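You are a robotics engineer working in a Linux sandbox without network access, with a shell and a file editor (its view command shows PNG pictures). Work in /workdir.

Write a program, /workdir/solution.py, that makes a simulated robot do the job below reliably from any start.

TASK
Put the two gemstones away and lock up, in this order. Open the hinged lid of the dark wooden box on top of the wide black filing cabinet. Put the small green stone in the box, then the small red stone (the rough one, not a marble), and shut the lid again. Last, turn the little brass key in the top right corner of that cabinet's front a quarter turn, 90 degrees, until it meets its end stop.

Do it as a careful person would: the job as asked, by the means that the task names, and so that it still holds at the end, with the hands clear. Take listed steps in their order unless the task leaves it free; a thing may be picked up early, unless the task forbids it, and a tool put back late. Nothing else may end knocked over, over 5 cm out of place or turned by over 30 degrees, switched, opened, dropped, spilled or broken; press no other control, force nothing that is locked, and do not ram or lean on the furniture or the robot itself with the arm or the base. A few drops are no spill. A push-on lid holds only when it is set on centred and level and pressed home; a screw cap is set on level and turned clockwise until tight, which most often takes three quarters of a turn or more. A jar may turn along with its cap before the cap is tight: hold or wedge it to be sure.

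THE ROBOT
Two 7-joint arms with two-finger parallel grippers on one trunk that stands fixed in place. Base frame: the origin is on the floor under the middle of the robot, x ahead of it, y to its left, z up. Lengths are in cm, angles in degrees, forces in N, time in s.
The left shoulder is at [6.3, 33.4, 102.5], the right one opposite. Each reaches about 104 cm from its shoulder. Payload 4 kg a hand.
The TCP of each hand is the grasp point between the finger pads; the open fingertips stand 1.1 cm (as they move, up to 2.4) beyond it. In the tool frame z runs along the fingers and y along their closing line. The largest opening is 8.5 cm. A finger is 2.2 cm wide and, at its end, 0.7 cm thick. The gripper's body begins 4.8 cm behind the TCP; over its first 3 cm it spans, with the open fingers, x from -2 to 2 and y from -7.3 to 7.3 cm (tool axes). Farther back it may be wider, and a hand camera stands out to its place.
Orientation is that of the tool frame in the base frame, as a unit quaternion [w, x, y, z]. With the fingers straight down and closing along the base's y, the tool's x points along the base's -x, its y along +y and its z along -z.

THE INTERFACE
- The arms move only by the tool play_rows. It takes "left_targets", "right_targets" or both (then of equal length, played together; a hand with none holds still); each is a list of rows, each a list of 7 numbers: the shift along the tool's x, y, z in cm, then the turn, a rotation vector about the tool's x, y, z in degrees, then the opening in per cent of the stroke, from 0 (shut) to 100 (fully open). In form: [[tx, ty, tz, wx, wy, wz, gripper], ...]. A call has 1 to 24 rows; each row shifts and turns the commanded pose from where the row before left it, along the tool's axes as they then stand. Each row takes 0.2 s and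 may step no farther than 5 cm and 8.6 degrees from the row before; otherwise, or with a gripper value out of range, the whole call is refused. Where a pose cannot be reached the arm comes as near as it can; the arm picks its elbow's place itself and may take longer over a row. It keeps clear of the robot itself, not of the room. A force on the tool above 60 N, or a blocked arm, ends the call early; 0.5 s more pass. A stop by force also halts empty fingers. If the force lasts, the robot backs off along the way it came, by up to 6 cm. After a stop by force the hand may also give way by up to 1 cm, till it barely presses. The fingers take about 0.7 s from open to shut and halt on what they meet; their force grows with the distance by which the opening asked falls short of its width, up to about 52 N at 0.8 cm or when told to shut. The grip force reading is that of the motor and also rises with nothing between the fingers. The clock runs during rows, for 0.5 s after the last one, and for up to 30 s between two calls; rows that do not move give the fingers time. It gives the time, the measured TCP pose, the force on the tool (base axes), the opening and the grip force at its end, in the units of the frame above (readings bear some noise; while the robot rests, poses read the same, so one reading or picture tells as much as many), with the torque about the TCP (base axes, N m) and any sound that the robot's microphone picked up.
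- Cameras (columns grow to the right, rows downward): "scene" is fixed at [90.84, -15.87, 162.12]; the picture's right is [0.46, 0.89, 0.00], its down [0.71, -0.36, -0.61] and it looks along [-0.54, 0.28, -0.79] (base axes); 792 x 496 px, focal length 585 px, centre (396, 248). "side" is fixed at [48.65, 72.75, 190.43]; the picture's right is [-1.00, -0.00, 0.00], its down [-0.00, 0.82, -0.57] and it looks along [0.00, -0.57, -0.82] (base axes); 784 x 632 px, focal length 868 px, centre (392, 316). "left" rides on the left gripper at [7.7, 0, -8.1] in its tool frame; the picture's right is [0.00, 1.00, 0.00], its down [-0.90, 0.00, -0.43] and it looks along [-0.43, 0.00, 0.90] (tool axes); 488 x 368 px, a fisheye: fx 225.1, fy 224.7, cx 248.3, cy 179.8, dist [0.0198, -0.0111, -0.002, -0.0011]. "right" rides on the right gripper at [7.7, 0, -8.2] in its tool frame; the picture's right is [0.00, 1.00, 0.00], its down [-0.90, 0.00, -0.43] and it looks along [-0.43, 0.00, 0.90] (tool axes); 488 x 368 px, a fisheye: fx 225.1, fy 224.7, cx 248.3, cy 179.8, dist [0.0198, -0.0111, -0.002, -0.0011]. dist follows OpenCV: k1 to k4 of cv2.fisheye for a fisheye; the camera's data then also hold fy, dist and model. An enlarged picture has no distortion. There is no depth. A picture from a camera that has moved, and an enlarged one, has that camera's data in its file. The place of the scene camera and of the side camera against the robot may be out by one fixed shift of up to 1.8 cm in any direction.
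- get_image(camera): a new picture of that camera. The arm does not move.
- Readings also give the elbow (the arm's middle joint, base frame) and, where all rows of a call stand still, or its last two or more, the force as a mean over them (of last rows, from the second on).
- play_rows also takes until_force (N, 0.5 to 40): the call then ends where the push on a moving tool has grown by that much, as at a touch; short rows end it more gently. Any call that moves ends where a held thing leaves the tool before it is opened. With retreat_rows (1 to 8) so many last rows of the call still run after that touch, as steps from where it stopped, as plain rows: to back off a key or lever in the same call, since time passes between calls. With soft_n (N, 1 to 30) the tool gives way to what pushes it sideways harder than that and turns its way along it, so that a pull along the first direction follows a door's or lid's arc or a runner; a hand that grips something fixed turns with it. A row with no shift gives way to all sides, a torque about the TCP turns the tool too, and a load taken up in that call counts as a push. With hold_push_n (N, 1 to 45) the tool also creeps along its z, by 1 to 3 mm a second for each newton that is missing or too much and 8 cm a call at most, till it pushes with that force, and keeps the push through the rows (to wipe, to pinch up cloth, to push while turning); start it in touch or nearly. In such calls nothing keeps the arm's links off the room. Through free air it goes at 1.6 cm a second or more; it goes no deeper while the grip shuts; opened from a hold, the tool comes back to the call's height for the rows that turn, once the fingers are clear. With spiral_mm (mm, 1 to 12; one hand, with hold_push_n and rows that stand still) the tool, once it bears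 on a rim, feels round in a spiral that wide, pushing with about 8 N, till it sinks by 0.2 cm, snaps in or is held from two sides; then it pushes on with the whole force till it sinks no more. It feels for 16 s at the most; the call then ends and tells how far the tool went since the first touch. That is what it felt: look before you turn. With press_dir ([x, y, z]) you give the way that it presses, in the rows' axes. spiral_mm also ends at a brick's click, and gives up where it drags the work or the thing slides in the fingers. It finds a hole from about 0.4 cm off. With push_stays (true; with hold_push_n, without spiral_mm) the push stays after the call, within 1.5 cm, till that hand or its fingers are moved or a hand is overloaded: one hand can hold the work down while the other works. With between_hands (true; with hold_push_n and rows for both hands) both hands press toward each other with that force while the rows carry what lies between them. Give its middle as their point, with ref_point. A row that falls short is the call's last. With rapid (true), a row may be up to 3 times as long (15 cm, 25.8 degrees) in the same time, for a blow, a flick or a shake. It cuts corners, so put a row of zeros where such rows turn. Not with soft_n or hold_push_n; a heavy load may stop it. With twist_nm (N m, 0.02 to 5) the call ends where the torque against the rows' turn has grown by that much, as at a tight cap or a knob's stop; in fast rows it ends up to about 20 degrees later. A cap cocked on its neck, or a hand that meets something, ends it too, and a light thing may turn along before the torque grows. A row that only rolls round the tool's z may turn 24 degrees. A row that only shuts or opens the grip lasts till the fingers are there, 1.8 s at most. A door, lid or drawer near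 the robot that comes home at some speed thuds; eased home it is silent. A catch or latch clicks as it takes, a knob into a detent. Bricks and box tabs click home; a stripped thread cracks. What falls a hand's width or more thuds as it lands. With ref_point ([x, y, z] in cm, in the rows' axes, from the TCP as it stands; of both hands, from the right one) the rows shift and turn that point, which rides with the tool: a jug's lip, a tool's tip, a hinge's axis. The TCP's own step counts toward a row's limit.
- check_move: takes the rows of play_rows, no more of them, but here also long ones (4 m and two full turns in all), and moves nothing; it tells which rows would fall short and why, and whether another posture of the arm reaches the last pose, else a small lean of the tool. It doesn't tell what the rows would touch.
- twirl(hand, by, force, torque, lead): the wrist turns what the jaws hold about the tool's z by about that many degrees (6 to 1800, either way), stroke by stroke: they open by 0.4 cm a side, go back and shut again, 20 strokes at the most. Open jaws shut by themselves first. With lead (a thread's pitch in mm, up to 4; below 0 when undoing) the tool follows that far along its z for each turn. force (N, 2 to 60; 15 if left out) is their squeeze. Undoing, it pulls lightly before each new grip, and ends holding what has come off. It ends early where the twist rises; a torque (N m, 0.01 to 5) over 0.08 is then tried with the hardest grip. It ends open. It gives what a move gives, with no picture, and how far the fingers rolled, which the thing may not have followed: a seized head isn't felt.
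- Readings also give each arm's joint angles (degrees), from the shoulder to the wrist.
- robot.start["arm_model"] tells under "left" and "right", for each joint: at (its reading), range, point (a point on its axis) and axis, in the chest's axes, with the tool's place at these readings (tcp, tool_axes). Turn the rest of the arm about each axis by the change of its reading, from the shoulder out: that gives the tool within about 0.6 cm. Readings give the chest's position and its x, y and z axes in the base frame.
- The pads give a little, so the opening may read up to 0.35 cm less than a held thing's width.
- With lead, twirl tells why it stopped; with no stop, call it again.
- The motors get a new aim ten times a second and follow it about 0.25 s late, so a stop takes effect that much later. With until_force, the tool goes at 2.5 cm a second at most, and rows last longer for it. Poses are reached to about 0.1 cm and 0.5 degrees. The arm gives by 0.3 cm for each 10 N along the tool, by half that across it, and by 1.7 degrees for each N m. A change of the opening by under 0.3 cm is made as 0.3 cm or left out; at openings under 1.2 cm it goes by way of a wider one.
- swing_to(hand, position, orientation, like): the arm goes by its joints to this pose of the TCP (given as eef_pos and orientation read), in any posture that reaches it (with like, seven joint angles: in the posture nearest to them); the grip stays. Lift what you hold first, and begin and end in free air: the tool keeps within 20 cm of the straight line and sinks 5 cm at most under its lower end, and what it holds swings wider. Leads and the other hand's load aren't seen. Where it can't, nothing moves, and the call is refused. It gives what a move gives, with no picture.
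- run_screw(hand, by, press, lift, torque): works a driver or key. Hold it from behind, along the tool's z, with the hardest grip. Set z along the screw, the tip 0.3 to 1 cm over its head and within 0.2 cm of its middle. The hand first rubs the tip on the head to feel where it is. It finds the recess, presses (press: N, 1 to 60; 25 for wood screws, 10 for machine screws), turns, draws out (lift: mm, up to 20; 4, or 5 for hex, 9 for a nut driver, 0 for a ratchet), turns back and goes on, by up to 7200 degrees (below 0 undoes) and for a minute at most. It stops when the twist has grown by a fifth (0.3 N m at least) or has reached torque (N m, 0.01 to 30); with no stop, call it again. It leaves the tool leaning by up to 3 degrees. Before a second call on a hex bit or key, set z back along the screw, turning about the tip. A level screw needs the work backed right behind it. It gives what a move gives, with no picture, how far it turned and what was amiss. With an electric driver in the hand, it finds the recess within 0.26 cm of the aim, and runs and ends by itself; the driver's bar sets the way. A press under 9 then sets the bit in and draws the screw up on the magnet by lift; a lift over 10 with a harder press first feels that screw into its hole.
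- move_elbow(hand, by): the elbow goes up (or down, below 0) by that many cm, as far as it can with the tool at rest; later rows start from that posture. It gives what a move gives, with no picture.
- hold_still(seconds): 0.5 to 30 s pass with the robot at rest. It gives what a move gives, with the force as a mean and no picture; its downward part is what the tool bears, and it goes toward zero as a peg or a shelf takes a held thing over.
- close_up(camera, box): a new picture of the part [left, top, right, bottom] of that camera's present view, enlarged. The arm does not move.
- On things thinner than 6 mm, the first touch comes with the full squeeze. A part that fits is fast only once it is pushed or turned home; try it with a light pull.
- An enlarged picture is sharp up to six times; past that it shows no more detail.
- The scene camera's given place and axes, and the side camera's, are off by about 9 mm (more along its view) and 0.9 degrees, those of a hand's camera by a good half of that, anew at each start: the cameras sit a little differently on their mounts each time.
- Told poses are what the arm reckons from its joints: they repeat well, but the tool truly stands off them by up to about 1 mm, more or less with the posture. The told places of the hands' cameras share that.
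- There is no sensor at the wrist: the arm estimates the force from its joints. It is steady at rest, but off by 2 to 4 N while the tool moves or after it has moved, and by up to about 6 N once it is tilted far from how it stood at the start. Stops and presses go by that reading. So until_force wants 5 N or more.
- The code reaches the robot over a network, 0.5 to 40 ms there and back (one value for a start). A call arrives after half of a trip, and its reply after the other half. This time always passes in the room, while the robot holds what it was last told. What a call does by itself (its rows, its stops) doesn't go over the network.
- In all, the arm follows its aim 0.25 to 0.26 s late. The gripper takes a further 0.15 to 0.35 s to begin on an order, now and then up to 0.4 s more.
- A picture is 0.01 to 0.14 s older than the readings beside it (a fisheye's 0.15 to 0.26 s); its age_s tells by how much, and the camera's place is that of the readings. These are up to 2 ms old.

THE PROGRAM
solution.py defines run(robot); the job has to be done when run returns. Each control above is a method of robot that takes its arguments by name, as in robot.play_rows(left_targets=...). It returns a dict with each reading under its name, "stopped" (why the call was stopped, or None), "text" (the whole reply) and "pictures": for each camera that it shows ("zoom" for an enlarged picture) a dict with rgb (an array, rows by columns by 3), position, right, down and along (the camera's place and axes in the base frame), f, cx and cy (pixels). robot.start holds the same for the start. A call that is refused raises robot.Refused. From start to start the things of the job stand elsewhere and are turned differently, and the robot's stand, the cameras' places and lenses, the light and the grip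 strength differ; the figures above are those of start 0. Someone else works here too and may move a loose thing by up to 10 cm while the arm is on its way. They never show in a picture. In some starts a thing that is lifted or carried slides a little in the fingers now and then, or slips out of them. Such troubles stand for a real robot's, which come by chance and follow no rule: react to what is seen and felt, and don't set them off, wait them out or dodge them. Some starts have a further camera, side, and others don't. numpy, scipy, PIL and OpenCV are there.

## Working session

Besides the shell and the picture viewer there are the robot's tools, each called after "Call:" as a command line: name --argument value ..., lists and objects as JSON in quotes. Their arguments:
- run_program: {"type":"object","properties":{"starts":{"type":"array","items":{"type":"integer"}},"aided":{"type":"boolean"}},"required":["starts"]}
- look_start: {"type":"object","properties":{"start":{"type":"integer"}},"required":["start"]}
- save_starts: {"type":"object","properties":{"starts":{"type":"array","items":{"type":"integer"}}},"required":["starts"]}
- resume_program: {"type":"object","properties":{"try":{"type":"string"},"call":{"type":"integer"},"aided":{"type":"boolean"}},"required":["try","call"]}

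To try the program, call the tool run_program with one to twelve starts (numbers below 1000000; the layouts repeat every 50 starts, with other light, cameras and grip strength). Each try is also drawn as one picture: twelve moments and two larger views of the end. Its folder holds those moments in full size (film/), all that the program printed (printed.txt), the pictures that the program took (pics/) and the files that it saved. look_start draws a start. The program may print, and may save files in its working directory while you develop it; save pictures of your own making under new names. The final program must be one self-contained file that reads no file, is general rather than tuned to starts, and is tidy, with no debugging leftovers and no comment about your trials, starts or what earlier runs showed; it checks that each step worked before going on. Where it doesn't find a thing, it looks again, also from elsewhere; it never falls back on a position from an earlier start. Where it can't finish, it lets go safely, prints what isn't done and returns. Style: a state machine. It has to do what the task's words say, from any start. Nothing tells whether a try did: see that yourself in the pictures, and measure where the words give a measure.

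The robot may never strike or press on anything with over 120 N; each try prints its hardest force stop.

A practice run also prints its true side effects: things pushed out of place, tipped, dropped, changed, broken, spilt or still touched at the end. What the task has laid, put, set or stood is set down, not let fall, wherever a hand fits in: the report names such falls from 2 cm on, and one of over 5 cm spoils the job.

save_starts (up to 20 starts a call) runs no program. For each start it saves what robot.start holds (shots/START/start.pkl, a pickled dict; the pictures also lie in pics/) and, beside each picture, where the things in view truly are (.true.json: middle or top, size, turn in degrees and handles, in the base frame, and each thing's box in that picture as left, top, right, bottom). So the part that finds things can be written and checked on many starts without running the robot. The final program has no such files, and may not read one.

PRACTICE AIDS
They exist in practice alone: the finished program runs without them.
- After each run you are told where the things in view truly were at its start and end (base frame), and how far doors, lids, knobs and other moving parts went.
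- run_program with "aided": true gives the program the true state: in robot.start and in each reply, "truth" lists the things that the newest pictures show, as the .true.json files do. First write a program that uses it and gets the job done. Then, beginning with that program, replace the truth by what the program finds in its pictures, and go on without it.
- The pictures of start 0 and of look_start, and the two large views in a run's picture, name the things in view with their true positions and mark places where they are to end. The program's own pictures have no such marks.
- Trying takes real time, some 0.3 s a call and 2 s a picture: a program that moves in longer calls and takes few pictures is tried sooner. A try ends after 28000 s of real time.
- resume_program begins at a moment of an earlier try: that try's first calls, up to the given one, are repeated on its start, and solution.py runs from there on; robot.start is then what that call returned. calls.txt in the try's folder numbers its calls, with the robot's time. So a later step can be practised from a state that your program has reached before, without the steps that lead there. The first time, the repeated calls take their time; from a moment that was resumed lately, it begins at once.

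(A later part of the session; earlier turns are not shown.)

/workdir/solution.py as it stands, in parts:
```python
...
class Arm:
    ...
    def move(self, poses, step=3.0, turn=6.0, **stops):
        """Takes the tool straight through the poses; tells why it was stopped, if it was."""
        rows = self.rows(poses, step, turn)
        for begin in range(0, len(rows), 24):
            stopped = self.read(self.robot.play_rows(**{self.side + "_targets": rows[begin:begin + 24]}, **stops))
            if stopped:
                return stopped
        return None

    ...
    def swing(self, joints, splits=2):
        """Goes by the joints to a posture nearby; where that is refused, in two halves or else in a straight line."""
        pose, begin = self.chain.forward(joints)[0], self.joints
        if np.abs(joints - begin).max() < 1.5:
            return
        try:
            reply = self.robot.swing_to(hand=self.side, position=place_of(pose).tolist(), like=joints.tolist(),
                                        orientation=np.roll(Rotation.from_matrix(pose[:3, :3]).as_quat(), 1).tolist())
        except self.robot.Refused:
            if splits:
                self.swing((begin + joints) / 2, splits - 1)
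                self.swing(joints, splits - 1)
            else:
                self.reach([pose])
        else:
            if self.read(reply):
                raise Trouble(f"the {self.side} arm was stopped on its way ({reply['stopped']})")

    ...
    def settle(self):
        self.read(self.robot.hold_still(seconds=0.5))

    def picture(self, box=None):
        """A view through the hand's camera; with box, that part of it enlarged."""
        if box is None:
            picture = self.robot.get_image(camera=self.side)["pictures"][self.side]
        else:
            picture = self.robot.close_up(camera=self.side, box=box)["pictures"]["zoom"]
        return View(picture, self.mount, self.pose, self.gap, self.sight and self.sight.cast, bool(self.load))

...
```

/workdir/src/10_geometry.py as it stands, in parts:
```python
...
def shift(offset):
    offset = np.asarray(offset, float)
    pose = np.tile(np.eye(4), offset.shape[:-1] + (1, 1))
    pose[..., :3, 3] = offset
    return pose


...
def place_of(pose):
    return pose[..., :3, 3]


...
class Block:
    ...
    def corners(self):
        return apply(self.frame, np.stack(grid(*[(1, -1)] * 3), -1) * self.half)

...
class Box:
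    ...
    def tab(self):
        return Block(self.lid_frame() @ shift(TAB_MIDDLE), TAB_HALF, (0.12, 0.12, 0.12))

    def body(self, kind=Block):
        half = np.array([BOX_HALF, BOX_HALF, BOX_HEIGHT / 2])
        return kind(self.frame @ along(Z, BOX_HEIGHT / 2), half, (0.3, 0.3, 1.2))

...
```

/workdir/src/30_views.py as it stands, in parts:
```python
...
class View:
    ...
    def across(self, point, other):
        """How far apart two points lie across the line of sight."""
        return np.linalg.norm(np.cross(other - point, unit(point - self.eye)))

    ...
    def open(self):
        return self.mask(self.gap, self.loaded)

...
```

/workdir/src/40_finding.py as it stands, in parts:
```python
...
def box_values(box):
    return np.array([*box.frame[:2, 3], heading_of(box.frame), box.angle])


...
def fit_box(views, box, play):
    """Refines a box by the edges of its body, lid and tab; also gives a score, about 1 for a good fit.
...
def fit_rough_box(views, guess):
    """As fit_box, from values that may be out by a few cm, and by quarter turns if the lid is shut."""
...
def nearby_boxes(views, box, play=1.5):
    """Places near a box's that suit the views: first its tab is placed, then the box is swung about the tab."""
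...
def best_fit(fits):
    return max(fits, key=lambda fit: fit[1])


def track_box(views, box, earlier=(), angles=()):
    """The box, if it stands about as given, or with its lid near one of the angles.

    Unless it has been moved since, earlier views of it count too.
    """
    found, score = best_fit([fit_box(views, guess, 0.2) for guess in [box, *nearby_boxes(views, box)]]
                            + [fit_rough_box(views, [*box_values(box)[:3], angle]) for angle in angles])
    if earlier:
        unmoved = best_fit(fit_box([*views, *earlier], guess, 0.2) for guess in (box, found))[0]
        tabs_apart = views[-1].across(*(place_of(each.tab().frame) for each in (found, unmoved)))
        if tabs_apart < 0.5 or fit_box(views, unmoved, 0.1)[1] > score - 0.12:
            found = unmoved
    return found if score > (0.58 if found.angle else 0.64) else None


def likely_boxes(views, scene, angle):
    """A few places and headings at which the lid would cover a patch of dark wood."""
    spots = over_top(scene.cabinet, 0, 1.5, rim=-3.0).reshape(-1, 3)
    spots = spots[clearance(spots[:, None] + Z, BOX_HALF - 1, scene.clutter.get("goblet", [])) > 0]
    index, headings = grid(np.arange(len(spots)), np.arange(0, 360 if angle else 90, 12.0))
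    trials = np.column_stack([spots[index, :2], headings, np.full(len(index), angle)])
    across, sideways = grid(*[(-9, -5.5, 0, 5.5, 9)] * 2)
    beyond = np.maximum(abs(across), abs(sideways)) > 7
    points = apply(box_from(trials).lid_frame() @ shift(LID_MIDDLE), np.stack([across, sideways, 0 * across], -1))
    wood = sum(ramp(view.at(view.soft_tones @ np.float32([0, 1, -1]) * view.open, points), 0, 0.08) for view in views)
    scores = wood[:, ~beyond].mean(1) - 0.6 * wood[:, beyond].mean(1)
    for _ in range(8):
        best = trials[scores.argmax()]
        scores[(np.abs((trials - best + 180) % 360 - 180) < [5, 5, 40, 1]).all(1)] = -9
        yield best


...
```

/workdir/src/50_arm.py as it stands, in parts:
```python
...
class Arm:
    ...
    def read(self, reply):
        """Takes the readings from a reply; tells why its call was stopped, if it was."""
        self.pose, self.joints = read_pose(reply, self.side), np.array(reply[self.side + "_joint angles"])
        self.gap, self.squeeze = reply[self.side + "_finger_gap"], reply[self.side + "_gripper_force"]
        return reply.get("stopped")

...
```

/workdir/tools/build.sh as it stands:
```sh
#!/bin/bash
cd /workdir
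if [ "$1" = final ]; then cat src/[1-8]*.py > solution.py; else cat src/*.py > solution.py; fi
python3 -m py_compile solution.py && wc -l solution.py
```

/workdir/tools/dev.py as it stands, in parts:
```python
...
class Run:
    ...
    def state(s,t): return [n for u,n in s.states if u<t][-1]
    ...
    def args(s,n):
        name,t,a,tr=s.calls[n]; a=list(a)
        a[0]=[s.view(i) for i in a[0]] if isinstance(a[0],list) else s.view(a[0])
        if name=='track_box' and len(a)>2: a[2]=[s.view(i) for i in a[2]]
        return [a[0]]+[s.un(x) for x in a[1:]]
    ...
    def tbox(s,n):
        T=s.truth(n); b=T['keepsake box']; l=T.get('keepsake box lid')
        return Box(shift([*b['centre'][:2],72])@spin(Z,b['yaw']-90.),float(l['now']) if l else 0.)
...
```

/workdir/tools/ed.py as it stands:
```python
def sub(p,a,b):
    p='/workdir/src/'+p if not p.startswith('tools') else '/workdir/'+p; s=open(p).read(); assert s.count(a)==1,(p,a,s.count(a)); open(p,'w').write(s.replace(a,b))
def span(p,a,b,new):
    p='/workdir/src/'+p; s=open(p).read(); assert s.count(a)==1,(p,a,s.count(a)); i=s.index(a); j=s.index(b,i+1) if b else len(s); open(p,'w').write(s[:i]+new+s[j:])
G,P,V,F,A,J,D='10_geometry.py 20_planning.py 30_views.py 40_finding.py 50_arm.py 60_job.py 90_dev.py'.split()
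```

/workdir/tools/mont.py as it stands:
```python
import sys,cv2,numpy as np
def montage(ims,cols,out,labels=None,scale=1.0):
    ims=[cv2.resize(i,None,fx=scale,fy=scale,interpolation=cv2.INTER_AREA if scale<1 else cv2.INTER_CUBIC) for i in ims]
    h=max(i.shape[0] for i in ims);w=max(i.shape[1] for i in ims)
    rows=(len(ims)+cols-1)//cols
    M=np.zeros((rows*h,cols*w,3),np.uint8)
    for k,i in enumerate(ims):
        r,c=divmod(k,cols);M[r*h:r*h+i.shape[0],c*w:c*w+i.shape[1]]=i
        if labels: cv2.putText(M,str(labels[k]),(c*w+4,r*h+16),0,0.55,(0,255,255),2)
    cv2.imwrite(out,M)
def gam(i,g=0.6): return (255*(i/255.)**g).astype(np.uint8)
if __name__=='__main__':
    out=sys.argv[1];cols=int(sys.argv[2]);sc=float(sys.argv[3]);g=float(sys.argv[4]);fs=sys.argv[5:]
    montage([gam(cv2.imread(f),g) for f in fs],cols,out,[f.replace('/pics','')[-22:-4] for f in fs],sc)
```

```bash
cd /workdir; export OMP_NUM_THREADS=1 OPENBLAS_NUM_THREADS=1; tools/build.sh final; cat > tools/evalmoved2.py <<'E'
exec(open('/workdir/tools/dev.py').read())
def first(views,box):
    return best_fit([fit_box(views, guess, 0.2) for guess in [box, *nearby_boxes(views, box)]])
def test(d):
    R=Run(d); out=[]; rng=np.random.default_rng(sum(map(ord,d)))
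    for n,c in enumerate(R.calls):
        if c[0]!='track_box': continue
        if not c[2][2] or not c[2][1][1]['angle']: continue
        a=R.args(n); st=R.state(c[1])
        if st!='STOW_STONE': continue
        views,box=a[:2]
        good,s=first(views,box); bad=[]
        for k in range(3):
            t=rng.uniform(0,6.3); r=rng.uniform(2,10)
            b,sb=first(views,Box(shift([r*np.cos(t),r*np.sin(t),0])@box.frame,box.angle))
            bad.append((float(sb),r,float(np.linalg.norm(place_of(b.frame)-place_of(good.frame)))))
        out.append((d,n,float(s),bad))
    return out
if __name__=='__main__':
    import multiprocessing as mp
    ds=[os.path.basename(os.path.dirname(p)) for r in sys.argv[1:] for p in sorted(glob.glob(f'/workdir/runs/{r}_start*/views.pkl'))]
    O=[o for os_ in mp.Pool(2).imap(test,ds) for o in os_]
    print(len(O),'good',np.sort([o[2] for o in O])[:20])
    B=np.array(sorted([b for o in O for b in o[3] if b[2]>0.8],reverse=True)); print(len(B),'wrong (score, offset, left error)\n',B[:16].T)
    for o in sorted(O,key=lambda o:o[2])[:5]: print(o[:3])
E
time python3 tools/evalmoved2.py 019 021 022 023 025
```

```text
2202 solution.py
84 good [0.59 0.61 0.63 0.63 0.65 0.66 0.66 0.67 0.67 0.68 0.69 0.69 0.71 0.71 0.72 0.72 0.72 0.72 0.72 0.73]
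226 wrong (score, offset, left error)
 [[0.76 0.67 0.64 0.64 0.61 0.61 0.61 0.61 0.59 0.58 0.57 0.57 0.56 0.56 0.55 0.55]
 [8.72 3.8  3.01 2.83 3.13 7.94 3.23 6.03 3.58 3.49 4.72 8.72 4.72 3.19 3.53 8.29]
 [9.88 2.34 2.02 0.89 1.94 7.09 1.58 7.66 4.51 6.6  2.74 8.96 3.03 1.1  3.01 9.03]]
('025_start47', 22, 0.5908960700035095)
('022_start73', 28, 0.605749785900116)
('023_start80', 15, 0.6290746927261353)
('022_start70', 15, 0.6292041420936585)
('022_start73', 21, 0.654991626739502)
real	1m46.689s
user	3m26.380s
sys	0m1.209s
```

```bash
cd /workdir; export OMP_NUM_THREADS=1 OPENBLAS_NUM_THREADS=1; cat > tools/evalmoved3.py <<'E'
exec(open('/workdir/tools/dev.py').read())
def first(views,box):
    fits=[fit_box(views, guess, 0.2) for guess in [box, *nearby_boxes(views, box)]]
    b,s=best_fit(fits)
    off=lambda b: float(np.linalg.norm(b.body().corners()-box.body().corners(),axis=1).max())
    return b,[float(s),off(b),float(fits[0][1]),off(fits[0][0])]
def test(d):
    R=Run(d); G,B=[],[]; rng=np.random.default_rng(sum(map(ord,d)))
    for n,c in enumerate(R.calls):
        if c[0]!='track_box' or not c[2][2] or not c[2][1][1]['angle'] or R.state(c[1])!='STOW_STONE': continue
        views,box=R.args(n)[:2]
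        good,g=first(views,box); G.append(g)
        for k in range(4):
            t=rng.uniform(0,6.3); r=rng.uniform(2,10)
            b,x=first(views,Box(shift([r*np.cos(t),r*np.sin(t),0])@box.frame,box.angle))
            if np.linalg.norm(place_of(b.frame)-place_of(good.frame))>0.8: B.append(x)
    return G,B
if __name__=='__main__':
    import multiprocessing as mp
    ds=[os.path.basename(os.path.dirname(p)) for r in sys.argv[1:] for p in sorted(glob.glob(f'/workdir/runs/{r}_start*/views.pkl'))]
    O=list(mp.Pool(2).imap(test,ds)); G=np.array([g for o in O for g in o[0]]); B=np.array([g for o in O for g in o[1]])
    np.savez('/tmp/moved.npz',G=G,B=B)
    print(len(G),'right: score, off, own score, own off\n',G[np.argsort(G[:,0])[:16]].T,'\nlargest off',G[np.argsort(-G[:,1])[:8]].T)
    print(len(B),'wrong\n',B[np.argsort(-B[:,0])[:20]].T)
    for lim in (0.4,0.5,0.6,0.8):
        print(lim,'wrong with off<lim, top scores',np.sort(B[B[:,1]<lim,0])[::-1][:8],'right share',np.mean(G[:,1]<lim))
E
time python3 tools/evalmoved3.py 017 019 021 022 023 025
```

```text
100 right: score, off, own score, own off
 [[0.59 0.61 0.63 0.63 0.65 0.66 0.66 0.67 0.67 0.67 0.68 0.69 0.69 0.7  0.71 0.71]
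 [0.33 0.63 0.62 0.37 0.16 0.14 0.38 0.24 0.06 0.18 0.19 0.71 0.28 0.28 0.48 0.23]
 [0.59 0.57 0.53 0.55 0.65 0.66 0.62 0.66 0.67 0.66 0.67 0.62 0.66 0.67 0.69 0.7 ]
 [0.33 0.4  0.41 0.16 0.09 0.14 0.34 0.23 0.06 0.13 0.19 0.35 0.17 0.09 0.26 0.14]] 
largest off [[0.73 0.69 0.73 0.74 0.87 0.61 0.63 0.78]
 [0.77 0.71 0.71 0.66 0.63 0.63 0.62 0.58]
 [0.63 0.62 0.73 0.72 0.77 0.57 0.53 0.76]
 [0.41 0.35 0.16 0.37 0.38 0.4  0.41 0.5 ]]
361 wrong
 [[0.74 0.73 0.71 0.67 0.66 0.65 0.64 0.64 0.63 0.63 0.61 0.61 0.61 0.61 0.6  0.59 0.59 0.58 0.58 0.57]
 [1.88 2.34 1.3  1.44 1.6  1.88 1.07 2.57 3.59 0.29 3.44 2.35 1.59 2.08 4.5  2.38 2.35 2.51 4.84 0.5 ]
 [0.35 0.36 0.64 0.45 0.28 0.24 0.47 0.35 0.42 0.63 0.3  0.16 0.46 0.16 0.41 0.53 0.5  0.24 0.37 0.5 ]
 [0.43 0.2  0.24 1.15 0.9  0.42 0.42 0.75 0.29 0.29 0.31 0.38 0.29 0.33 0.29 0.51 0.32 0.41 0.53 0.43]]
0.4 wrong with off<lim, top scores [0.63 0.53 0.5  0.46 0.42 0.4  0.38 0.37] right share 0.82
0.5 wrong with off<lim, top scores [0.63 0.53 0.5  0.46 0.42 0.4  0.38 0.38] right share 0.9
0.6 wrong with off<lim, top scores [0.63 0.57 0.53 0.5  0.5  0.46 0.45 0.44] right share 0.93
0.8 wrong with off<lim, top scores [0.63 0.57 0.54 0.53 0.51 0.5  0.5  0.48] right share 1.0
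real	2m20.354s
user	4m34.402s
sys	0m1.154s
```

```bash
cd /workdir; export OMP_NUM_THREADS=1 OPENBLAS_NUM_THREADS=1; echo "lowest inspect scores:"; grep -h "track_box" runs/0{17,19,21,22,23,25}_*/log.txt | grep -E "score \[[0-9.]+ *\]" | sed -e 's/.*true\[[^]]* \([0-9.]\+\) *\] err.*score \[\([0-9.]*\).*/\2@\1/' | sort -n | head -12 | tr '\n' ' '; echo
python3 - <<'E'
exec(open('/workdir/tools/ed.py').read())
span(F,'def track_box(','def likely_boxes','''def track_box(views, box, earlier=(), angles=()):
    """The box, if it stands about as given, or with its lid near one of the angles.

    A fit that bears out the given place needs less evidence than one that moves the box.
    Unless it has been moved since, earlier views of it count too.
    """
    found, score = best_fit([fit_box(views, guess, 0.2) for guess in [box, *nearby_boxes(views, box)]]
                            + [fit_rough_box(views, [*box_values(box)[:3], angle]) for angle in angles])
    as_given = np.linalg.norm(found.body().corners() - box.body().corners(), axis=1).max() < 0.8
    if score + 0.12 * as_given < (0.6 if found.angle else 0.7):
        return None
    if earlier:
        unmoved = best_fit(fit_box([*views, *earlier], guess, 0.2) for guess in (box, found))[0]
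        tabs_apart = views[-1].across(*(place_of(each.tab().frame) for each in (found, unmoved)))
        if tabs_apart < 0.5 or fit_box(views, unmoved, 0.1)[1] > score - 0.12:
            return unmoved
    return found


''')
E
cat > tools/evaltrack.py <<'E'
exec(open('/workdir/tools/dev.py').read())
def test(d):
    R=Run(d); out=[]
    for n,c in enumerate(R.calls):
        if c[0]!='track_box': continue
        b=track_box(*R.args(n)); t=R.tbox(n)
        out.append((d,n,R.state(c[1]),99 if b is None else float(np.linalg.norm(place_of(b.frame)-place_of(t.frame))),0 if b is None else abs(b.angle-t.angle)))
    return out
if __name__=='__main__':
    import multiprocessing as mp
    ds=[os.path.basename(os.path.dirname(p)) for r in sys.argv[1:] for p in sorted(glob.glob(f'/workdir/runs/{r}_start*/views.pkl'))]
    O=[o for x in mp.Pool(2).imap(test,ds) for o in x]; print(len(O),'fits')
    for o in sorted(O,key=lambda o:-o[3])[:5]+sorted(O,key=lambda o:-o[4])[:3]: print(o)
E
tools/build.sh final; time python3 tools/evaltrack.py 022 023 025
```

```text
lowest inspect scores:
0.76@97.8 0.77@96.2 0.78@96.5 0.78@97. 0.78@97. 0.78@97.8 0.79@97.4 0.8@96.2 0.8@96.6 0.81@92.4 0.81@96.2 0.81@97.6 
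2206 solution.py
309 fits
('022_start57', 38, 'STOW_STONE', 0.49975603653979894, np.float64(1.2290159036192847))
('025_start49', 32, 'INSPECT', 0.49588189959616036, 0.0)
('023_start78', 23, 'INSPECT', 0.4934294470237916, np.float64(1.2820839954498808))
('022_start57', 30, 'INSPECT', 0.45208635610259207, np.float64(1.1087658013250206))
('022_start57', 22, 'INSPECT', 0.44732712619583004, np.float64(0.9908097979270991))
('022_start70', 15, 'STOW_STONE', 0.3238843638110612, np.float64(2.031044204359759))
('023_start77', 16, 'INSPECT', 0.14526136542867402, np.float64(1.8215374612477575))
('022_start70', 10, 'INSPECT', 0.2339975836489461, np.float64(1.501878681460667))
real	3m46.087s
user	7m22.702s
sys	0m0.873s
```

```bash
cd /workdir; ls runs | sed 's/.*start//' | sort -nu | tr '\n' ' '; echo; grep -c -i "spy\|pickle" solution.py; awk 'length>120' solution.py | wc -l; diff solution.py /tmp/solution_024.py
```

```text
0 1 2 3 4 5 6 7 8 9 10 11 12 13 14 15 16 17 18 19 20 21 22 23 24 25 26 27 28 29 30 31 32 33 34 35 36 37 38 39 40 41 42 43 44 45 46 47 48 49 52 53 55 56 57 58 59 60 61 62 63 64 65 66 67 68 69 70 71 72 73 74 75 76 77 78 79 80 81 82 83 84 85 86 87 88 89 97 103 105 118 127 132 139 
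0
0
1368d1367
<     A fit that bears out the given place needs less evidence than one that moves the box.
1373,1375d1371
<     as_given = np.linalg.norm(found.body().corners() - box.body().corners(), axis=1).max() < 0.8
<     if score + 0.12 * as_given < (0.6 if found.angle else 0.7):
<         return None
1380,1381c1376,1377
<             return unmoved
<     return found
---
>             found = unmoved
>     return found if score > (0.58 if found.angle else 0.64) else None
```

Call:
run_program --starts '[1047,1000,1001,1002,1003,1004,1005,1006,1007,1008,1009,1010]' --aided false

```text
start 1047: the program ran to its end; ended at 341 s after 215 calls; force stops 0; side effects: none; picture: runs/026_start1047/film.png
truly, at the start (base frame, cm): keepsake box lid middle [70.9, -2.3, 82.8], turned to -0.0 degrees (shut 0.0, open 100.0); malachite stone middle [75.6, 16.5, 72.9], turned 169.0 degrees; keepsake box middle [70.9, -2.3, 77.0], turned -177.0 degrees; jasper stone middle [87.6, 18.0, 72.9], turned 50.0 degrees; filing cabinet key middle [58.9, -13.5, 70.1], turned to -0.0 degrees (shut 0.0, open 90.0)
truly, at the end (base frame, cm): keepsake box lid middle [71.0, -2.3, 82.8], turned to -0.0 degrees (shut 0.0, open 100.0); malachite stone middle [73.3, -4.0, 74.0], turned 142.0 degrees; keepsake box middle [71.0, -2.3, 77.0], turned -178.0 degrees; jasper stone middle [73.4, -0.7, 73.7], turned 65.0 degrees; filing cabinet key middle [58.9, -13.5, 70.1], turned to 90.0 degrees (shut 0.0, open 90.0)
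truly, parts that move: keepsake box lid turns from 0 (shut) to 100 (open) degrees: -0 at the start, -0 to 97.3 on the way, -0 at the end; filing cabinet key turns from 0 (shut) to 90 (open) degrees: -0 at the start, -0 to 90 on the way, 90 at the end; wide filing cabinet upper drawer slides from 0 (shut) to 496 (open) mm: 0 at the start, 0 to 0 on the way, 0 at the end
stow_stone: the right arm was stopped on its way (stopped (right hand): the held thing left the tool; the commanded pose is now the measured one)
Done.

start 1000: the program ran to its end; ended at 436 s after 272 calls; force stops 0; side effects: none; picture: runs/026_start1000/film.png
truly, at the start (base frame, cm): keepsake box lid middle [65.2, 1.2, 82.8], turned to -0.0 degrees (shut 0.0, open 100.0); malachite stone middle [61.2, 18.2, 72.9], turned -66.0 degrees; keepsake box middle [65.2, 1.2, 77.0], turned 13.0 degrees; jasper stone middle [74.3, 19.9, 72.9], turned 22.0 degrees; filing cabinet key middle [53.9, -8.5, 70.1], turned to -0.0 degrees (shut 0.0, open 90.0)
truly, at the end (base frame, cm): keepsake box lid middle [65.2, 1.2, 82.8], turned to -0.0 degrees (shut 0.0, open 100.0); malachite stone middle [65.3, 3.7, 73.8], turned -48.0 degrees; keepsake box middle [65.2, 1.3, 77.0], turned 13.0 degrees; jasper stone middle [66.2, 0.3, 73.6], turned -10.0 degrees; filing cabinet key middle [53.9, -8.5, 70.1], turned to 90.0 degrees (shut 0.0, open 90.0)
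truly, parts that move: keepsake box lid turns from 0 (shut) to 100 (open) degrees: -0 at the start, -0 to 96.6 on the way, -0 at the end; filing cabinet key turns from 0 (shut) to 90 (open) degrees: -0 at the start, -0 to 90 on the way, 90 at the end; wide filing cabinet upper drawer slides from 0 (shut) to 496 (open) mm: 0 at the start, 0 to 0 on the way, 0 at the end
pick_stone: the green stone is not where it was
Done.

start 1001: the program ran to its end; ended at 359 s after 220 calls; force stops 0; side effects: none; picture: runs/026_start1001/film.png
truly, at the start (base frame, cm): keepsake box lid middle [80.4, -10.3, 82.8], turned to -0.0 degrees (shut 0.0, open 100.0); malachite stone middle [63.7, 5.2, 72.9], turned 6.0 degrees; keepsake box middle [80.4, -10.3, 77.0], turned -161.0 degrees; jasper stone middle [69.0, 17.4, 72.9], turned -118.0 degrees; filing cabinet key middle [48.9, -13.5, 70.1], turned to -0.0 degrees (shut 0.0, open 90.0); marble middle [55.9, 24.0, 73.2], turned 0.0 degrees; marble middle [55.9, 26.0, 73.2], turned 0.0 degrees; marble middle [57.7, 25.0, 73.2], turned 0.0 degrees; small dish middle [56.5, 25.0, 72.9], turned 0.0 degrees
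truly, at the end (base frame, cm): keepsake box lid middle [80.4, -10.3, 82.8], turned to -0.0 degrees (shut 0.0, open 100.0); malachite stone middle [83.0, -11.0, 73.8], turned -34.0 degrees; keepsake box middle [80.4, -10.3, 77.0], turned -161.0 degrees; jasper stone middle [82.1, -7.3, 73.8], turned -38.0 degrees; filing cabinet key middle [48.9, -13.5, 70.1], turned to 90.0 degrees (shut 0.0, open 90.0)
truly, parts that move: keepsake box lid turns from 0 (shut) to 100 (open) degrees: -0 at the start, -0 to 96.2 on the way, -0 at the end; filing cabinet key turns from 0 (shut) to 90 (open) degrees: -0 at the start, -0 to 90 on the way, 90 at the end; wide filing cabinet upper drawer slides from 0 (shut) to 496 (open) mm: 0 at the start, 0 to 0 on the way, 0 at the end; fan speed dial turns from 0 (shut) to 120 (open) degrees: -0 at the start, -0 to -0 on the way, -0 at the end; narrow filing cabinet top drawer slides from 0 (shut) to 368 (open) mm: 0 at the start, 0 to 0 on the way, 0 at the end
check_key: the key stands 9 degrees short of its stop
Done.

start 1002: the program ran to its end; ended at 336 s after 205 calls; force stops 0; side effects: none; picture: runs/026_start1002/film.png
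truly, at the start (base frame, cm): keepsake box lid middle [57.1, -5.4, 82.8], turned to -0.0 degrees (shut 0.0, open 100.0); malachite stone middle [57.2, 4.6, 72.9], turned 2.0 degrees; keepsake box middle [57.1, -5.4, 77.0], turned -178.0 degrees; jasper stone middle [69.3, -1.7, 72.9], turned 0.0 degrees; filing cabinet key middle [48.9, -13.5, 70.1], turned to -0.0 degrees (shut 0.0, open 90.0); marble middle [55.9, 24.0, 73.2], turned 0.0 degrees; marble middle [55.9, 26.0, 73.2], turned 0.0 degrees; marble middle [57.7, 25.0, 73.2], turned 0.0 degrees; small dish middle [56.5, 25.0, 72.9], turned 0.0 degrees
truly, at the end (base frame, cm): keepsake box lid middle [57.2, -5.4, 82.8], turned to -0.0 degrees (shut 0.0, open 100.0); malachite stone middle [59.2, -7.5, 73.7], turned -55.0 degrees; keepsake box middle [57.2, -5.5, 77.0], turned -178.0 degrees; jasper stone middle [55.9, -4.5, 73.6], turned -36.0 degrees; filing cabinet key middle [48.9, -13.5, 70.1], turned to 90.0 degrees (shut 0.0, open 90.0)
truly, parts that move: keepsake box lid turns from 0 (shut) to 100 (open) degrees: -0 at the start, -0 to 97.9 on the way, -0 at the end; filing cabinet key turns from 0 (shut) to 90 (open) degrees: -0 at the start, -0 to 90 on the way, 90 at the end; wide filing cabinet upper drawer slides from 0 (shut) to 496 (open) mm: 0 at the start, 0 to 0 on the way, 0 at the end
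Done.

start 1003: the program ran to its end; ended at 383 s after 226 calls; force stops 0; side effects: none; picture: runs/026_start1003/film.png
truly, at the start (base frame, cm): keepsake box lid middle [90.3, -10.8, 82.8], turned to -0.0 degrees (shut 0.0, open 100.0); malachite stone middle [60.5, 0.5, 72.9], turned 66.0 degrees; keepsake box middle [90.3, -10.8, 77.0], turned -124.0 degrees; jasper stone middle [69.5, -3.7, 72.9], turned -73.0 degrees; filing cabinet key middle [53.9, -13.5, 70.1], turned to -0.0 degrees (shut 0.0, open 90.0)
truly, at the end (base frame, cm): keepsake box lid middle [88.2, -10.7, 82.8], turned to -0.0 degrees (shut 0.0, open 100.0); malachite stone middle [92.7, -10.5, 73.8], turned -41.0 degrees; keepsake box middle [88.2, -10.7, 77.0], turned -124.0 degrees; jasper stone middle [89.6, -9.3, 73.8], turned 24.0 degrees; filing cabinet key middle [53.9, -13.5, 70.1], turned to 90.0 degrees (shut 0.0, open 90.0)
truly, parts that move: keepsake box lid turns from 0 (shut) to 100 (open) degrees: -0 at the start, -0 to 96.1 on the way, -0 at the end; filing cabinet key turns from 0 (shut) to 90 (open) degrees: -0 at the start, -0 to 90 on the way, 90 at the end; wide filing cabinet upper drawer slides from 0 (shut) to 496 (open) mm: 0 at the start, 0 to 0 on the way, 0 at the end; fan speed dial turns from 0 (shut) to 120 (open) degrees: -0 at the start, -0 to -0 on the way, -0 at the end
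Done.

start 1004: the program ran to its end; ended at 281 s after 176 calls; force stops 0; side effects: none; picture: runs/026_start1004/film.png
truly, at the start (base frame, cm): keepsake box lid middle [63.8, -11.7, 82.8], turned to -0.0 degrees (shut 0.0, open 100.0); malachite stone middle [71.2, 1.9, 72.9], turned -2.0 degrees; keepsake box middle [63.8, -11.7, 77.0], turned -81.0 degrees; jasper stone middle [76.7, 18.3, 72.9], turned 107.0 degrees; filing cabinet key middle [53.9, -13.5, 70.1], turned to -0.0 degrees (shut 0.0, open 90.0); marble middle [60.9, 24.0, 73.2], turned 0.0 degrees; marble middle [60.9, 26.0, 73.2], turned 0.0 degrees
truly, at the end (base frame, cm): keepsake box lid middle [64.5, -11.4, 82.8], turned to -0.0 degrees (shut 0.0, open 100.0); malachite stone middle [66.9, -13.3, 73.8], turned -19.0 degrees; keepsake box middle [64.5, -11.3, 77.0], turned -81.0 degrees; jasper stone middle [64.2, -11.4, 73.6], turned -123.0 degrees; filing cabinet key middle [53.9, -13.5, 70.1], turned to 90.0 degrees (shut 0.0, open 90.0)
truly, parts that move: keepsake box lid turns from 0 (shut) to 100 (open) degrees: -0 at the start, -0 to 95.3 on the way, -0 at the end; filing cabinet key turns from 0 (shut) to 90 (open) degrees: -0 at the start, -0 to 90 on the way, 90 at the end; wide filing cabinet upper drawer slides from 0 (shut) to 496 (open) mm: 0 at the start, 0 to 0 on the way, 0 at the end; narrow filing cabinet top drawer slides from 0 (shut) to 368 (open) mm: 0 at the start, 0 to 0 on the way, 0 at the end
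Done.

start 1005: the program ran to its end; ended at 333 s after 210 calls; force stops 0; side effects: none; picture: runs/026_start1005/film.png
truly, at the start (base frame, cm): keepsake box lid middle [90.7, -10.4, 82.8], turned to -0.0 degrees (shut 0.0, open 100.0); malachite stone middle [65.7, 10.7, 72.9], turned 22.0 degrees; keepsake box middle [90.7, -10.4, 77.0], turned 172.0 degrees; jasper stone middle [58.4, 2.6, 72.9], turned 46.0 degrees; filing cabinet key middle [48.9, -13.5, 70.1], turned to -0.0 degrees (shut 0.0, open 90.0)
truly, at the end (base frame, cm): keepsake box lid middle [90.4, -9.7, 82.8], turned to -0.0 degrees (shut 0.0, open 100.0); malachite stone middle [95.1, -8.6, 73.8], turned 23.0 degrees; keepsake box middle [90.4, -9.7, 77.0], turned 173.0 degrees; jasper stone middle [91.8, -9.0, 73.8], turned 32.0 degrees; filing cabinet key middle [48.9, -13.5, 70.1], turned to 90.0 degrees (shut 0.0, open 90.0)
truly, parts that move: keepsake box lid turns from 0 (shut) to 100 (open) degrees: -0 at the start, -0 to 97.4 on the way, -0 at the end; filing cabinet key turns from 0 (shut) to 90 (open) degrees: -0 at the start, -0 to 90 on the way, 90 at the end; wide filing cabinet upper drawer slides from 0 (shut) to 496 (open) mm: 0 at the start, 0 to 0 on the way, 0 at the end
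Done.

start 1006: the program ran to its end; ended at 306 s after 182 calls; force stops 0; side effects: none; picture: runs/026_start1006/film.png
truly, at the start (base frame, cm): keepsake box lid middle [66.4, 1.0, 82.8], turned to -0.0 degrees (shut 0.0, open 100.0); malachite stone middle [52.4, 3.1, 72.9], turned 118.0 degrees; keepsake box middle [66.4, 1.0, 77.0], turned 83.0 degrees; jasper stone middle [63.9, 16.4, 72.9], turned 151.0 degrees; filing cabinet key middle [48.9, -8.5, 70.1], turned to -0.0 degrees (shut 0.0, open 90.0); marble middle [55.9, 29.0, 73.2], turned 0.0 degrees; marble middle [55.9, 31.0, 73.2], turned 0.0 degrees; marble middle [57.7, 30.0, 73.2], turned 0.0 degrees; small dish middle [56.5, 30.0, 72.9], turned 0.0 degrees
truly, at the end (base frame, cm): keepsake box lid middle [66.6, 1.1, 82.8], turned to -0.0 degrees (shut 0.0, open 100.0); malachite stone middle [69.0, 2.4, 73.8], turned 12.0 degrees; keepsake box middle [66.5, 1.1, 77.0], turned 83.0 degrees; jasper stone middle [65.5, 0.1, 73.6], turned -160.0 degrees; filing cabinet key middle [48.9, -8.5, 70.1], turned to 89.7 degrees (shut 0.0, open 90.0); marble middle [55.9, 31.0, 73.2], turned 0.0 degrees; marble middle [55.9, 29.0, 73.2], turned 0.0 degrees
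truly, parts that move: keepsake box lid turns from 0 (shut) to 100 (open) degrees: -0 at the start, -0 to 97.9 on the way, -0 at the end; filing cabinet key turns from 0 (shut) to 90 (open) degrees: -0 at the start, -0 to 90 on the way, 89.7 at the end; wide filing cabinet upper drawer slides from 0 (shut) to 496 (open) mm: 0 at the start, 0 to 0 on the way, 0 at the end
Done.

start 1007: the program ran to its end; ended at 308 s after 183 calls; force stops 1, the hardest at 60 N; side effects: none; picture: runs/026_start1007/film.png
truly, at the start (base frame, cm): keepsake box lid middle [81.2, -16.1, 82.8], turned to -0.0 degrees (shut 0.0, open 100.0); malachite stone middle [58.7, -9.9, 72.9], turned -30.0 degrees; keepsake box middle [81.2, -16.1, 77.0], turned -26.0 degrees; jasper stone middle [56.3, -3.8, 72.9], turned 113.0 degrees; filing cabinet key middle [48.9, -18.5, 70.1], turned to -0.0 degrees (shut 0.0, open 90.0)
truly, at the end (base frame, cm): keepsake box lid middle [81.3, -15.7, 82.8], turned to -0.0 degrees (shut 0.0, open 100.0); malachite stone middle [84.6, -14.1, 73.8], turned 21.0 degrees; keepsake box middle [81.3, -15.6, 77.0], turned -26.0 degrees; jasper stone middle [83.5, -17.9, 73.6], turned -65.0 degrees; filing cabinet key middle [48.9, -18.5, 70.1], turned to 90.0 degrees (shut 0.0, open 90.0)
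truly, parts that move: keepsake box lid turns from 0 (shut) to 100 (open) degrees: -0 at the start, -0 to 94.7 on the way, -0 at the end; filing cabinet key turns from 0 (shut) to 90 (open) degrees: -0 at the start, -0 to 90 on the way, 90 at the end; wide filing cabinet upper drawer slides from 0 (shut) to 496 (open) mm: 0 at the start, 0 to 0 on the way, 0 at the end; fan speed dial turns from 0 (shut) to 120 (open) degrees: -0 at the start, -0 to -0 on the way, -0 at the end; fan light switch turns from 0 (shut) to 50 (open) degrees: 50 at the start, 50 to 50 on the way, 50 at the end; downlight switch turns from 0 (shut) to 50 (open) degrees: 50 at the start, 50 to 50 on the way, 50 at the end
Done.

start 1008: the program ran to its end; ended at 290 s after 180 calls; force stops 0; side effects: none; picture: runs/026_start1008/film.png
truly, at the start (base frame, cm): keepsake box lid middle [76.2, -10.1, 82.8], turned to -0.0 degrees (shut 0.0, open 100.0); malachite stone middle [79.3, 4.9, 72.9], turned -114.0 degrees; keepsake box middle [76.2, -10.1, 77.0], turned 88.0 degrees; jasper stone middle [81.4, 11.7, 72.9], turned -46.0 degrees; filing cabinet key middle [58.9, -13.5, 70.1], turned to -0.0 degrees (shut 0.0, open 90.0)
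truly, at the end (base frame, cm): keepsake box lid middle [76.0, -10.1, 82.8], turned to -0.0 degrees (shut 0.0, open 100.0); malachite stone middle [79.4, -12.0, 73.8], turned -14.0 degrees; keepsake box middle [76.0, -10.1, 77.0], turned 88.0 degrees; jasper stone middle [76.2, -8.0, 73.6], turned -109.0 degrees; filing cabinet key middle [58.9, -13.5, 70.1], turned to 90.0 degrees (shut 0.0, open 90.0)
truly, parts that move: keepsake box lid turns from 0 (shut) to 100 (open) degrees: -0 at the start, -0 to 97.5 on the way, -0 at the end; filing cabinet key turns from 0 (shut) to 90 (open) degrees: -0 at the start, -0 to 90 on the way, 90 at the end; wide filing cabinet upper drawer slides from 0 (shut) to 496 (open) mm: 0 at the start, 0 to 0 on the way, 0 at the end
Done.

start 1009: the program ran to its end; ended at 272 s after 174 calls; force stops 0; side effects: none; picture: runs/026_start1009/film.png
truly, at the start (base frame, cm): keepsake box lid middle [66.3, -5.2, 82.8], turned to -0.0 degrees (shut 0.0, open 100.0); malachite stone middle [59.8, 8.3, 72.9], turned -175.0 degrees; keepsake box middle [66.3, -5.2, 77.0], turned 119.0 degrees; jasper stone middle [72.9, 18.2, 72.9], turned -90.0 degrees; filing cabinet key middle [53.9, -13.5, 70.1], turned to -0.0 degrees (shut 0.0, open 90.0)
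truly, at the end (base frame, cm): keepsake box lid middle [66.4, -5.1, 82.8], turned to -0.0 degrees (shut 0.0, open 100.0); malachite stone middle [65.5, -3.5, 73.6], turned 161.0 degrees; keepsake box middle [66.4, -5.1, 77.0], turned 119.0 degrees; jasper stone middle [67.4, -6.7, 73.6], turned 176.0 degrees; filing cabinet key middle [53.9, -13.5, 70.1], turned to 90.0 degrees (shut 0.0, open 90.0)
truly, parts that move: keepsake box lid turns from 0 (shut) to 100 (open) degrees: -0 at the start, -0 to 97.9 on the way, -0 at the end; filing cabinet key turns from 0 (shut) to 90 (open) degrees: -0 at the start, -0 to 90 on the way, 90 at the end; wide filing cabinet upper drawer slides from 0 (shut) to 496 (open) mm: 0 at the start, 0 to 0 on the way, 0 at the end
Done.

start 1010: the program ran to its end; ended at 290 s after 177 calls; force stops 0; side effects: none; picture: runs/026_start1010/film.png
truly, at the start (base frame, cm): keepsake box lid middle [78.7, -6.9, 82.8], turned to -0.0 degrees (shut 0.0, open 100.0); malachite stone middle [66.9, 15.2, 72.9], turned 8.0 degrees; keepsake box middle [78.7, -6.9, 77.0], turned -94.0 degrees; jasper stone middle [67.1, -4.4, 72.9], turned 72.0 degrees; filing cabinet key middle [58.9, -8.5, 70.1], turned to -0.0 degrees (shut 0.0, open 90.0)
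truly, at the end (base frame, cm): keepsake box lid middle [78.9, -6.7, 82.8], turned to -0.0 degrees (shut 0.0, open 100.0); malachite stone middle [82.0, -4.6, 73.8], turned 10.0 degrees; keepsake box middle [78.9, -6.7, 77.0], turned -94.0 degrees; jasper stone middle [79.9, -7.1, 73.6], turned 121.0 degrees; filing cabinet key middle [58.9, -8.5, 70.1], turned to 90.0 degrees (shut 0.0, open 90.0)
truly, parts that move: keepsake box lid turns from 0 (shut) to 100 (open) degrees: -0 at the start, -0 to 96.7 on the way, -0 at the end; filing cabinet key turns from 0 (shut) to 90 (open) degrees: -0 at the start, -0 to 90 on the way, 90 at the end; wide filing cabinet upper drawer slides from 0 (shut) to 496 (open) mm: 0 at the start, 0 to 0 on the way, 0 at the end
Done.
```

```bash
cd /workdir; cp solution.py /tmp/solution_026.py; cat runs/026_start1007/printed.txt; tr '\n' ';' < runs/026_start1007/calls.txt | sed -e 's/play_rows/R/g;s/swing_to/sw/g;s/hold_still/h/g;s/close_up/z/g;s/get_image/i/g;s/ s / /g' | cut -c400-2600
```

```text
Done.
 z;41 61.9 i;42 64.6 R;43 65.6 h;44 65.7 z;45 68.6 check_move;46 70.8 R;47 71.9 R;48 77.2 R;49 78.4 R;50 79.3 R;51 82.5 sw;52 86.1 sw;53 89.3 sw;54 90.6 R;55 91.6 h;56 91.7 i;57 91.7 z;58 95.2 sw;59 97.1 sw;60 98.1 h;61 98.2 z;62 104.2 sw;63 105.6 R;64 106.6 h;65 106.6 z;66 108.0 R;67 109.9 R;68 110.9 h;69 111.0 z;70 112.3 R;71 113.4 R;72 115.2 R;73 118.6 sw;74 120.8 sw;75 122.6 sw;76 123.9 sw;77 125.0 h;78 125.0 i;79 125.0 z;80 128.2 R;81 132.1 R;82 133.2 R;83 135.1 R;84 136.7 sw;85 138.2 R;86 139.3 h;87 139.3 i;88 139.3 z;89 143.2 sw;90 144.3 h;91 144.3 z;92 148.2 sw;93 149.4 R;94 150.4 h;95 150.4 z;96 151.6 R;97 153.5 R;98 154.6 h;99 154.6 z;100 155.9 R;101 157.1 R;102 158.8 R;103 162.1 sw;104 169.1 sw;105 172.6 sw;106 174.3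 sw;107 175.3 h;108 175.4 i;109 175.4 z;110 178.7 R;111 182.4 R;112 183.6 R;113 185.5 R;114 190.5 sw;115 192.1 R;116 193.1 h;117 193.1 i;118 193.2 z;119 198.6 sw;120 201.9 sw;121 203.4 R;122 204.5 h;123 204.5 z;124 204.6 i;125 207.5 R;126 208.5 h;127 208.6 z;128 211.2 check_move;129 213.4 R;130 214.5 R;131 219.8 R;132 223.6 R;133 224.8 R;134 225.9 R;135 228.4 sw;136 230.9 sw;137 233.4 sw;138 234.9 R;139 236.0 h;140 236.0 i;141 236.1 z;142 241.5 sw;143 245.4 sw;144 249.1 sw;145 250.1 h;146 250.1 z;147 252.1 sw;148 253.1 h;149 253.2 z;150 256.0 sw;151 257.8 sw;152 260.0 sw;153 261.6 sw;154 263.3 sw;155 265.0 R;156 266.1 h;157 266.1 z;158 267.6 R;159 269.5 R;160 271.0 R;161 275.0 R;162 276.1 R;163 277.3 R;164 278.3 R;165 279.4 R;166 280.5 R;167 281.6 R;168 283.4 R;169 284.5 h;170 284.5 z;171 287.2 sw;172 289.5 sw;173 291.8 R;174 292.8 h;175 292.8 z;176 294.7 sw;177 295.8 h;178 295.8 z;179 298.1 h;180 300.5 sw;181 302.9 sw;182 305.2 sw;183 307.6 sw;
```

View /workdir/runs/026_start1007/film.png

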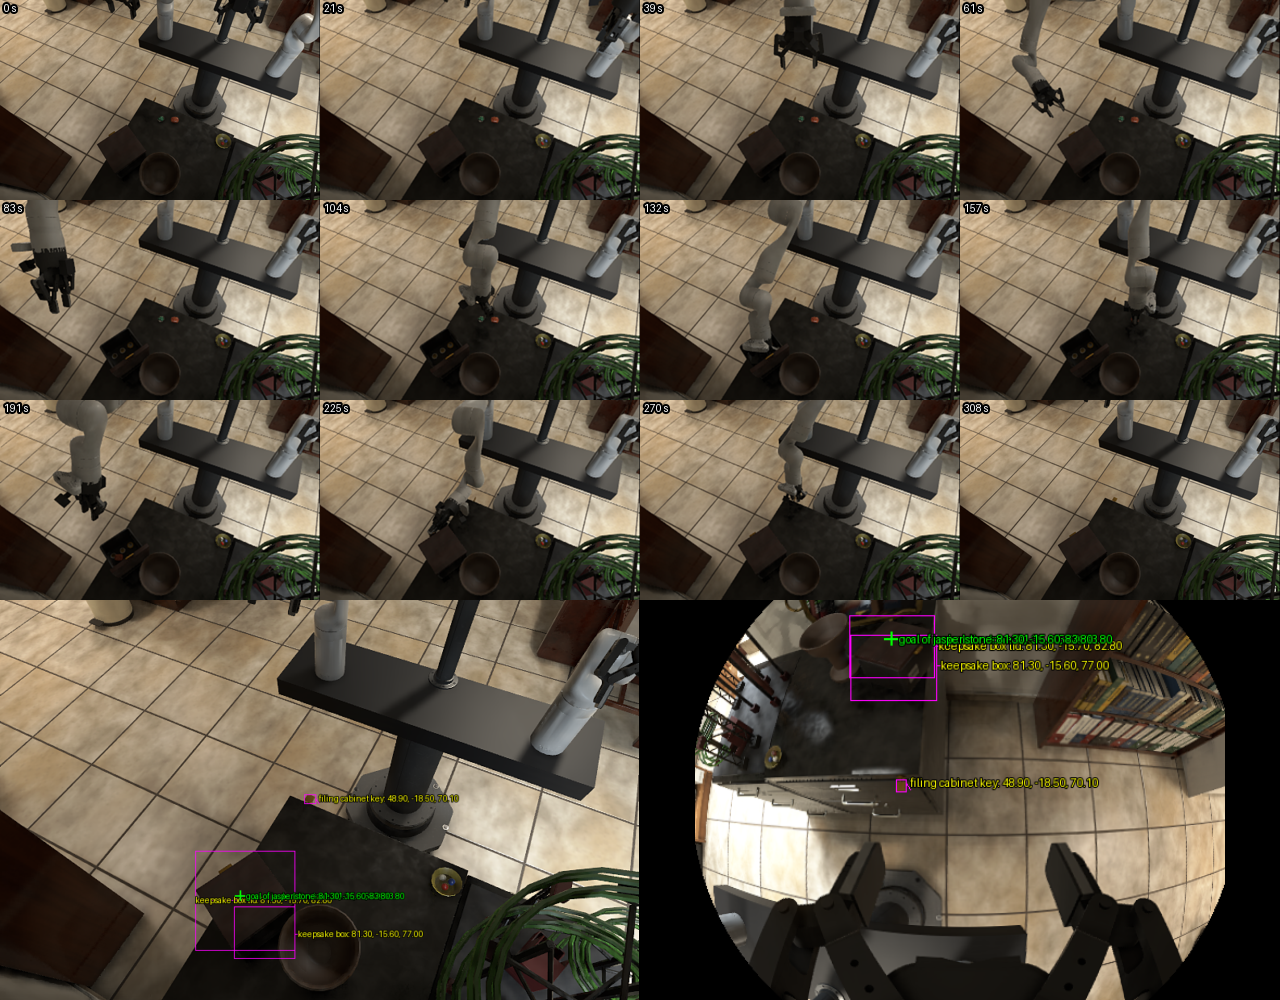

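View /workdir/runs/026_start1047/film.png

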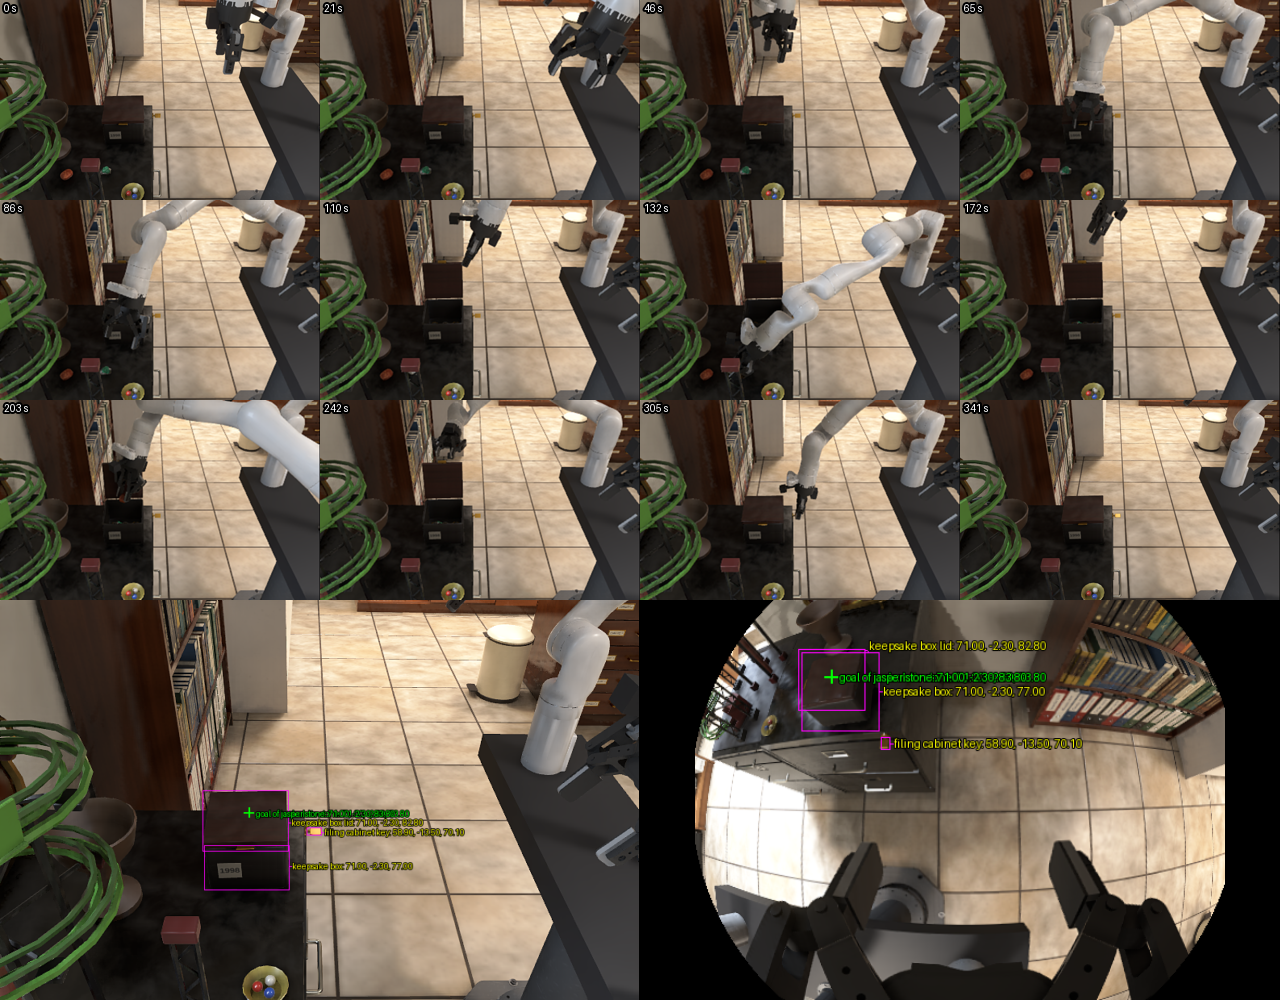

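```bash
cd /workdir; cat > solution.py <<'E'
def run(robot):
    s = robot.start
    print(s.get("stopped"), {k: s[k] for k in s if k.startswith("right_") and "joint" not in k and "elbow" not in k})
E
```

```text
(no output)
```

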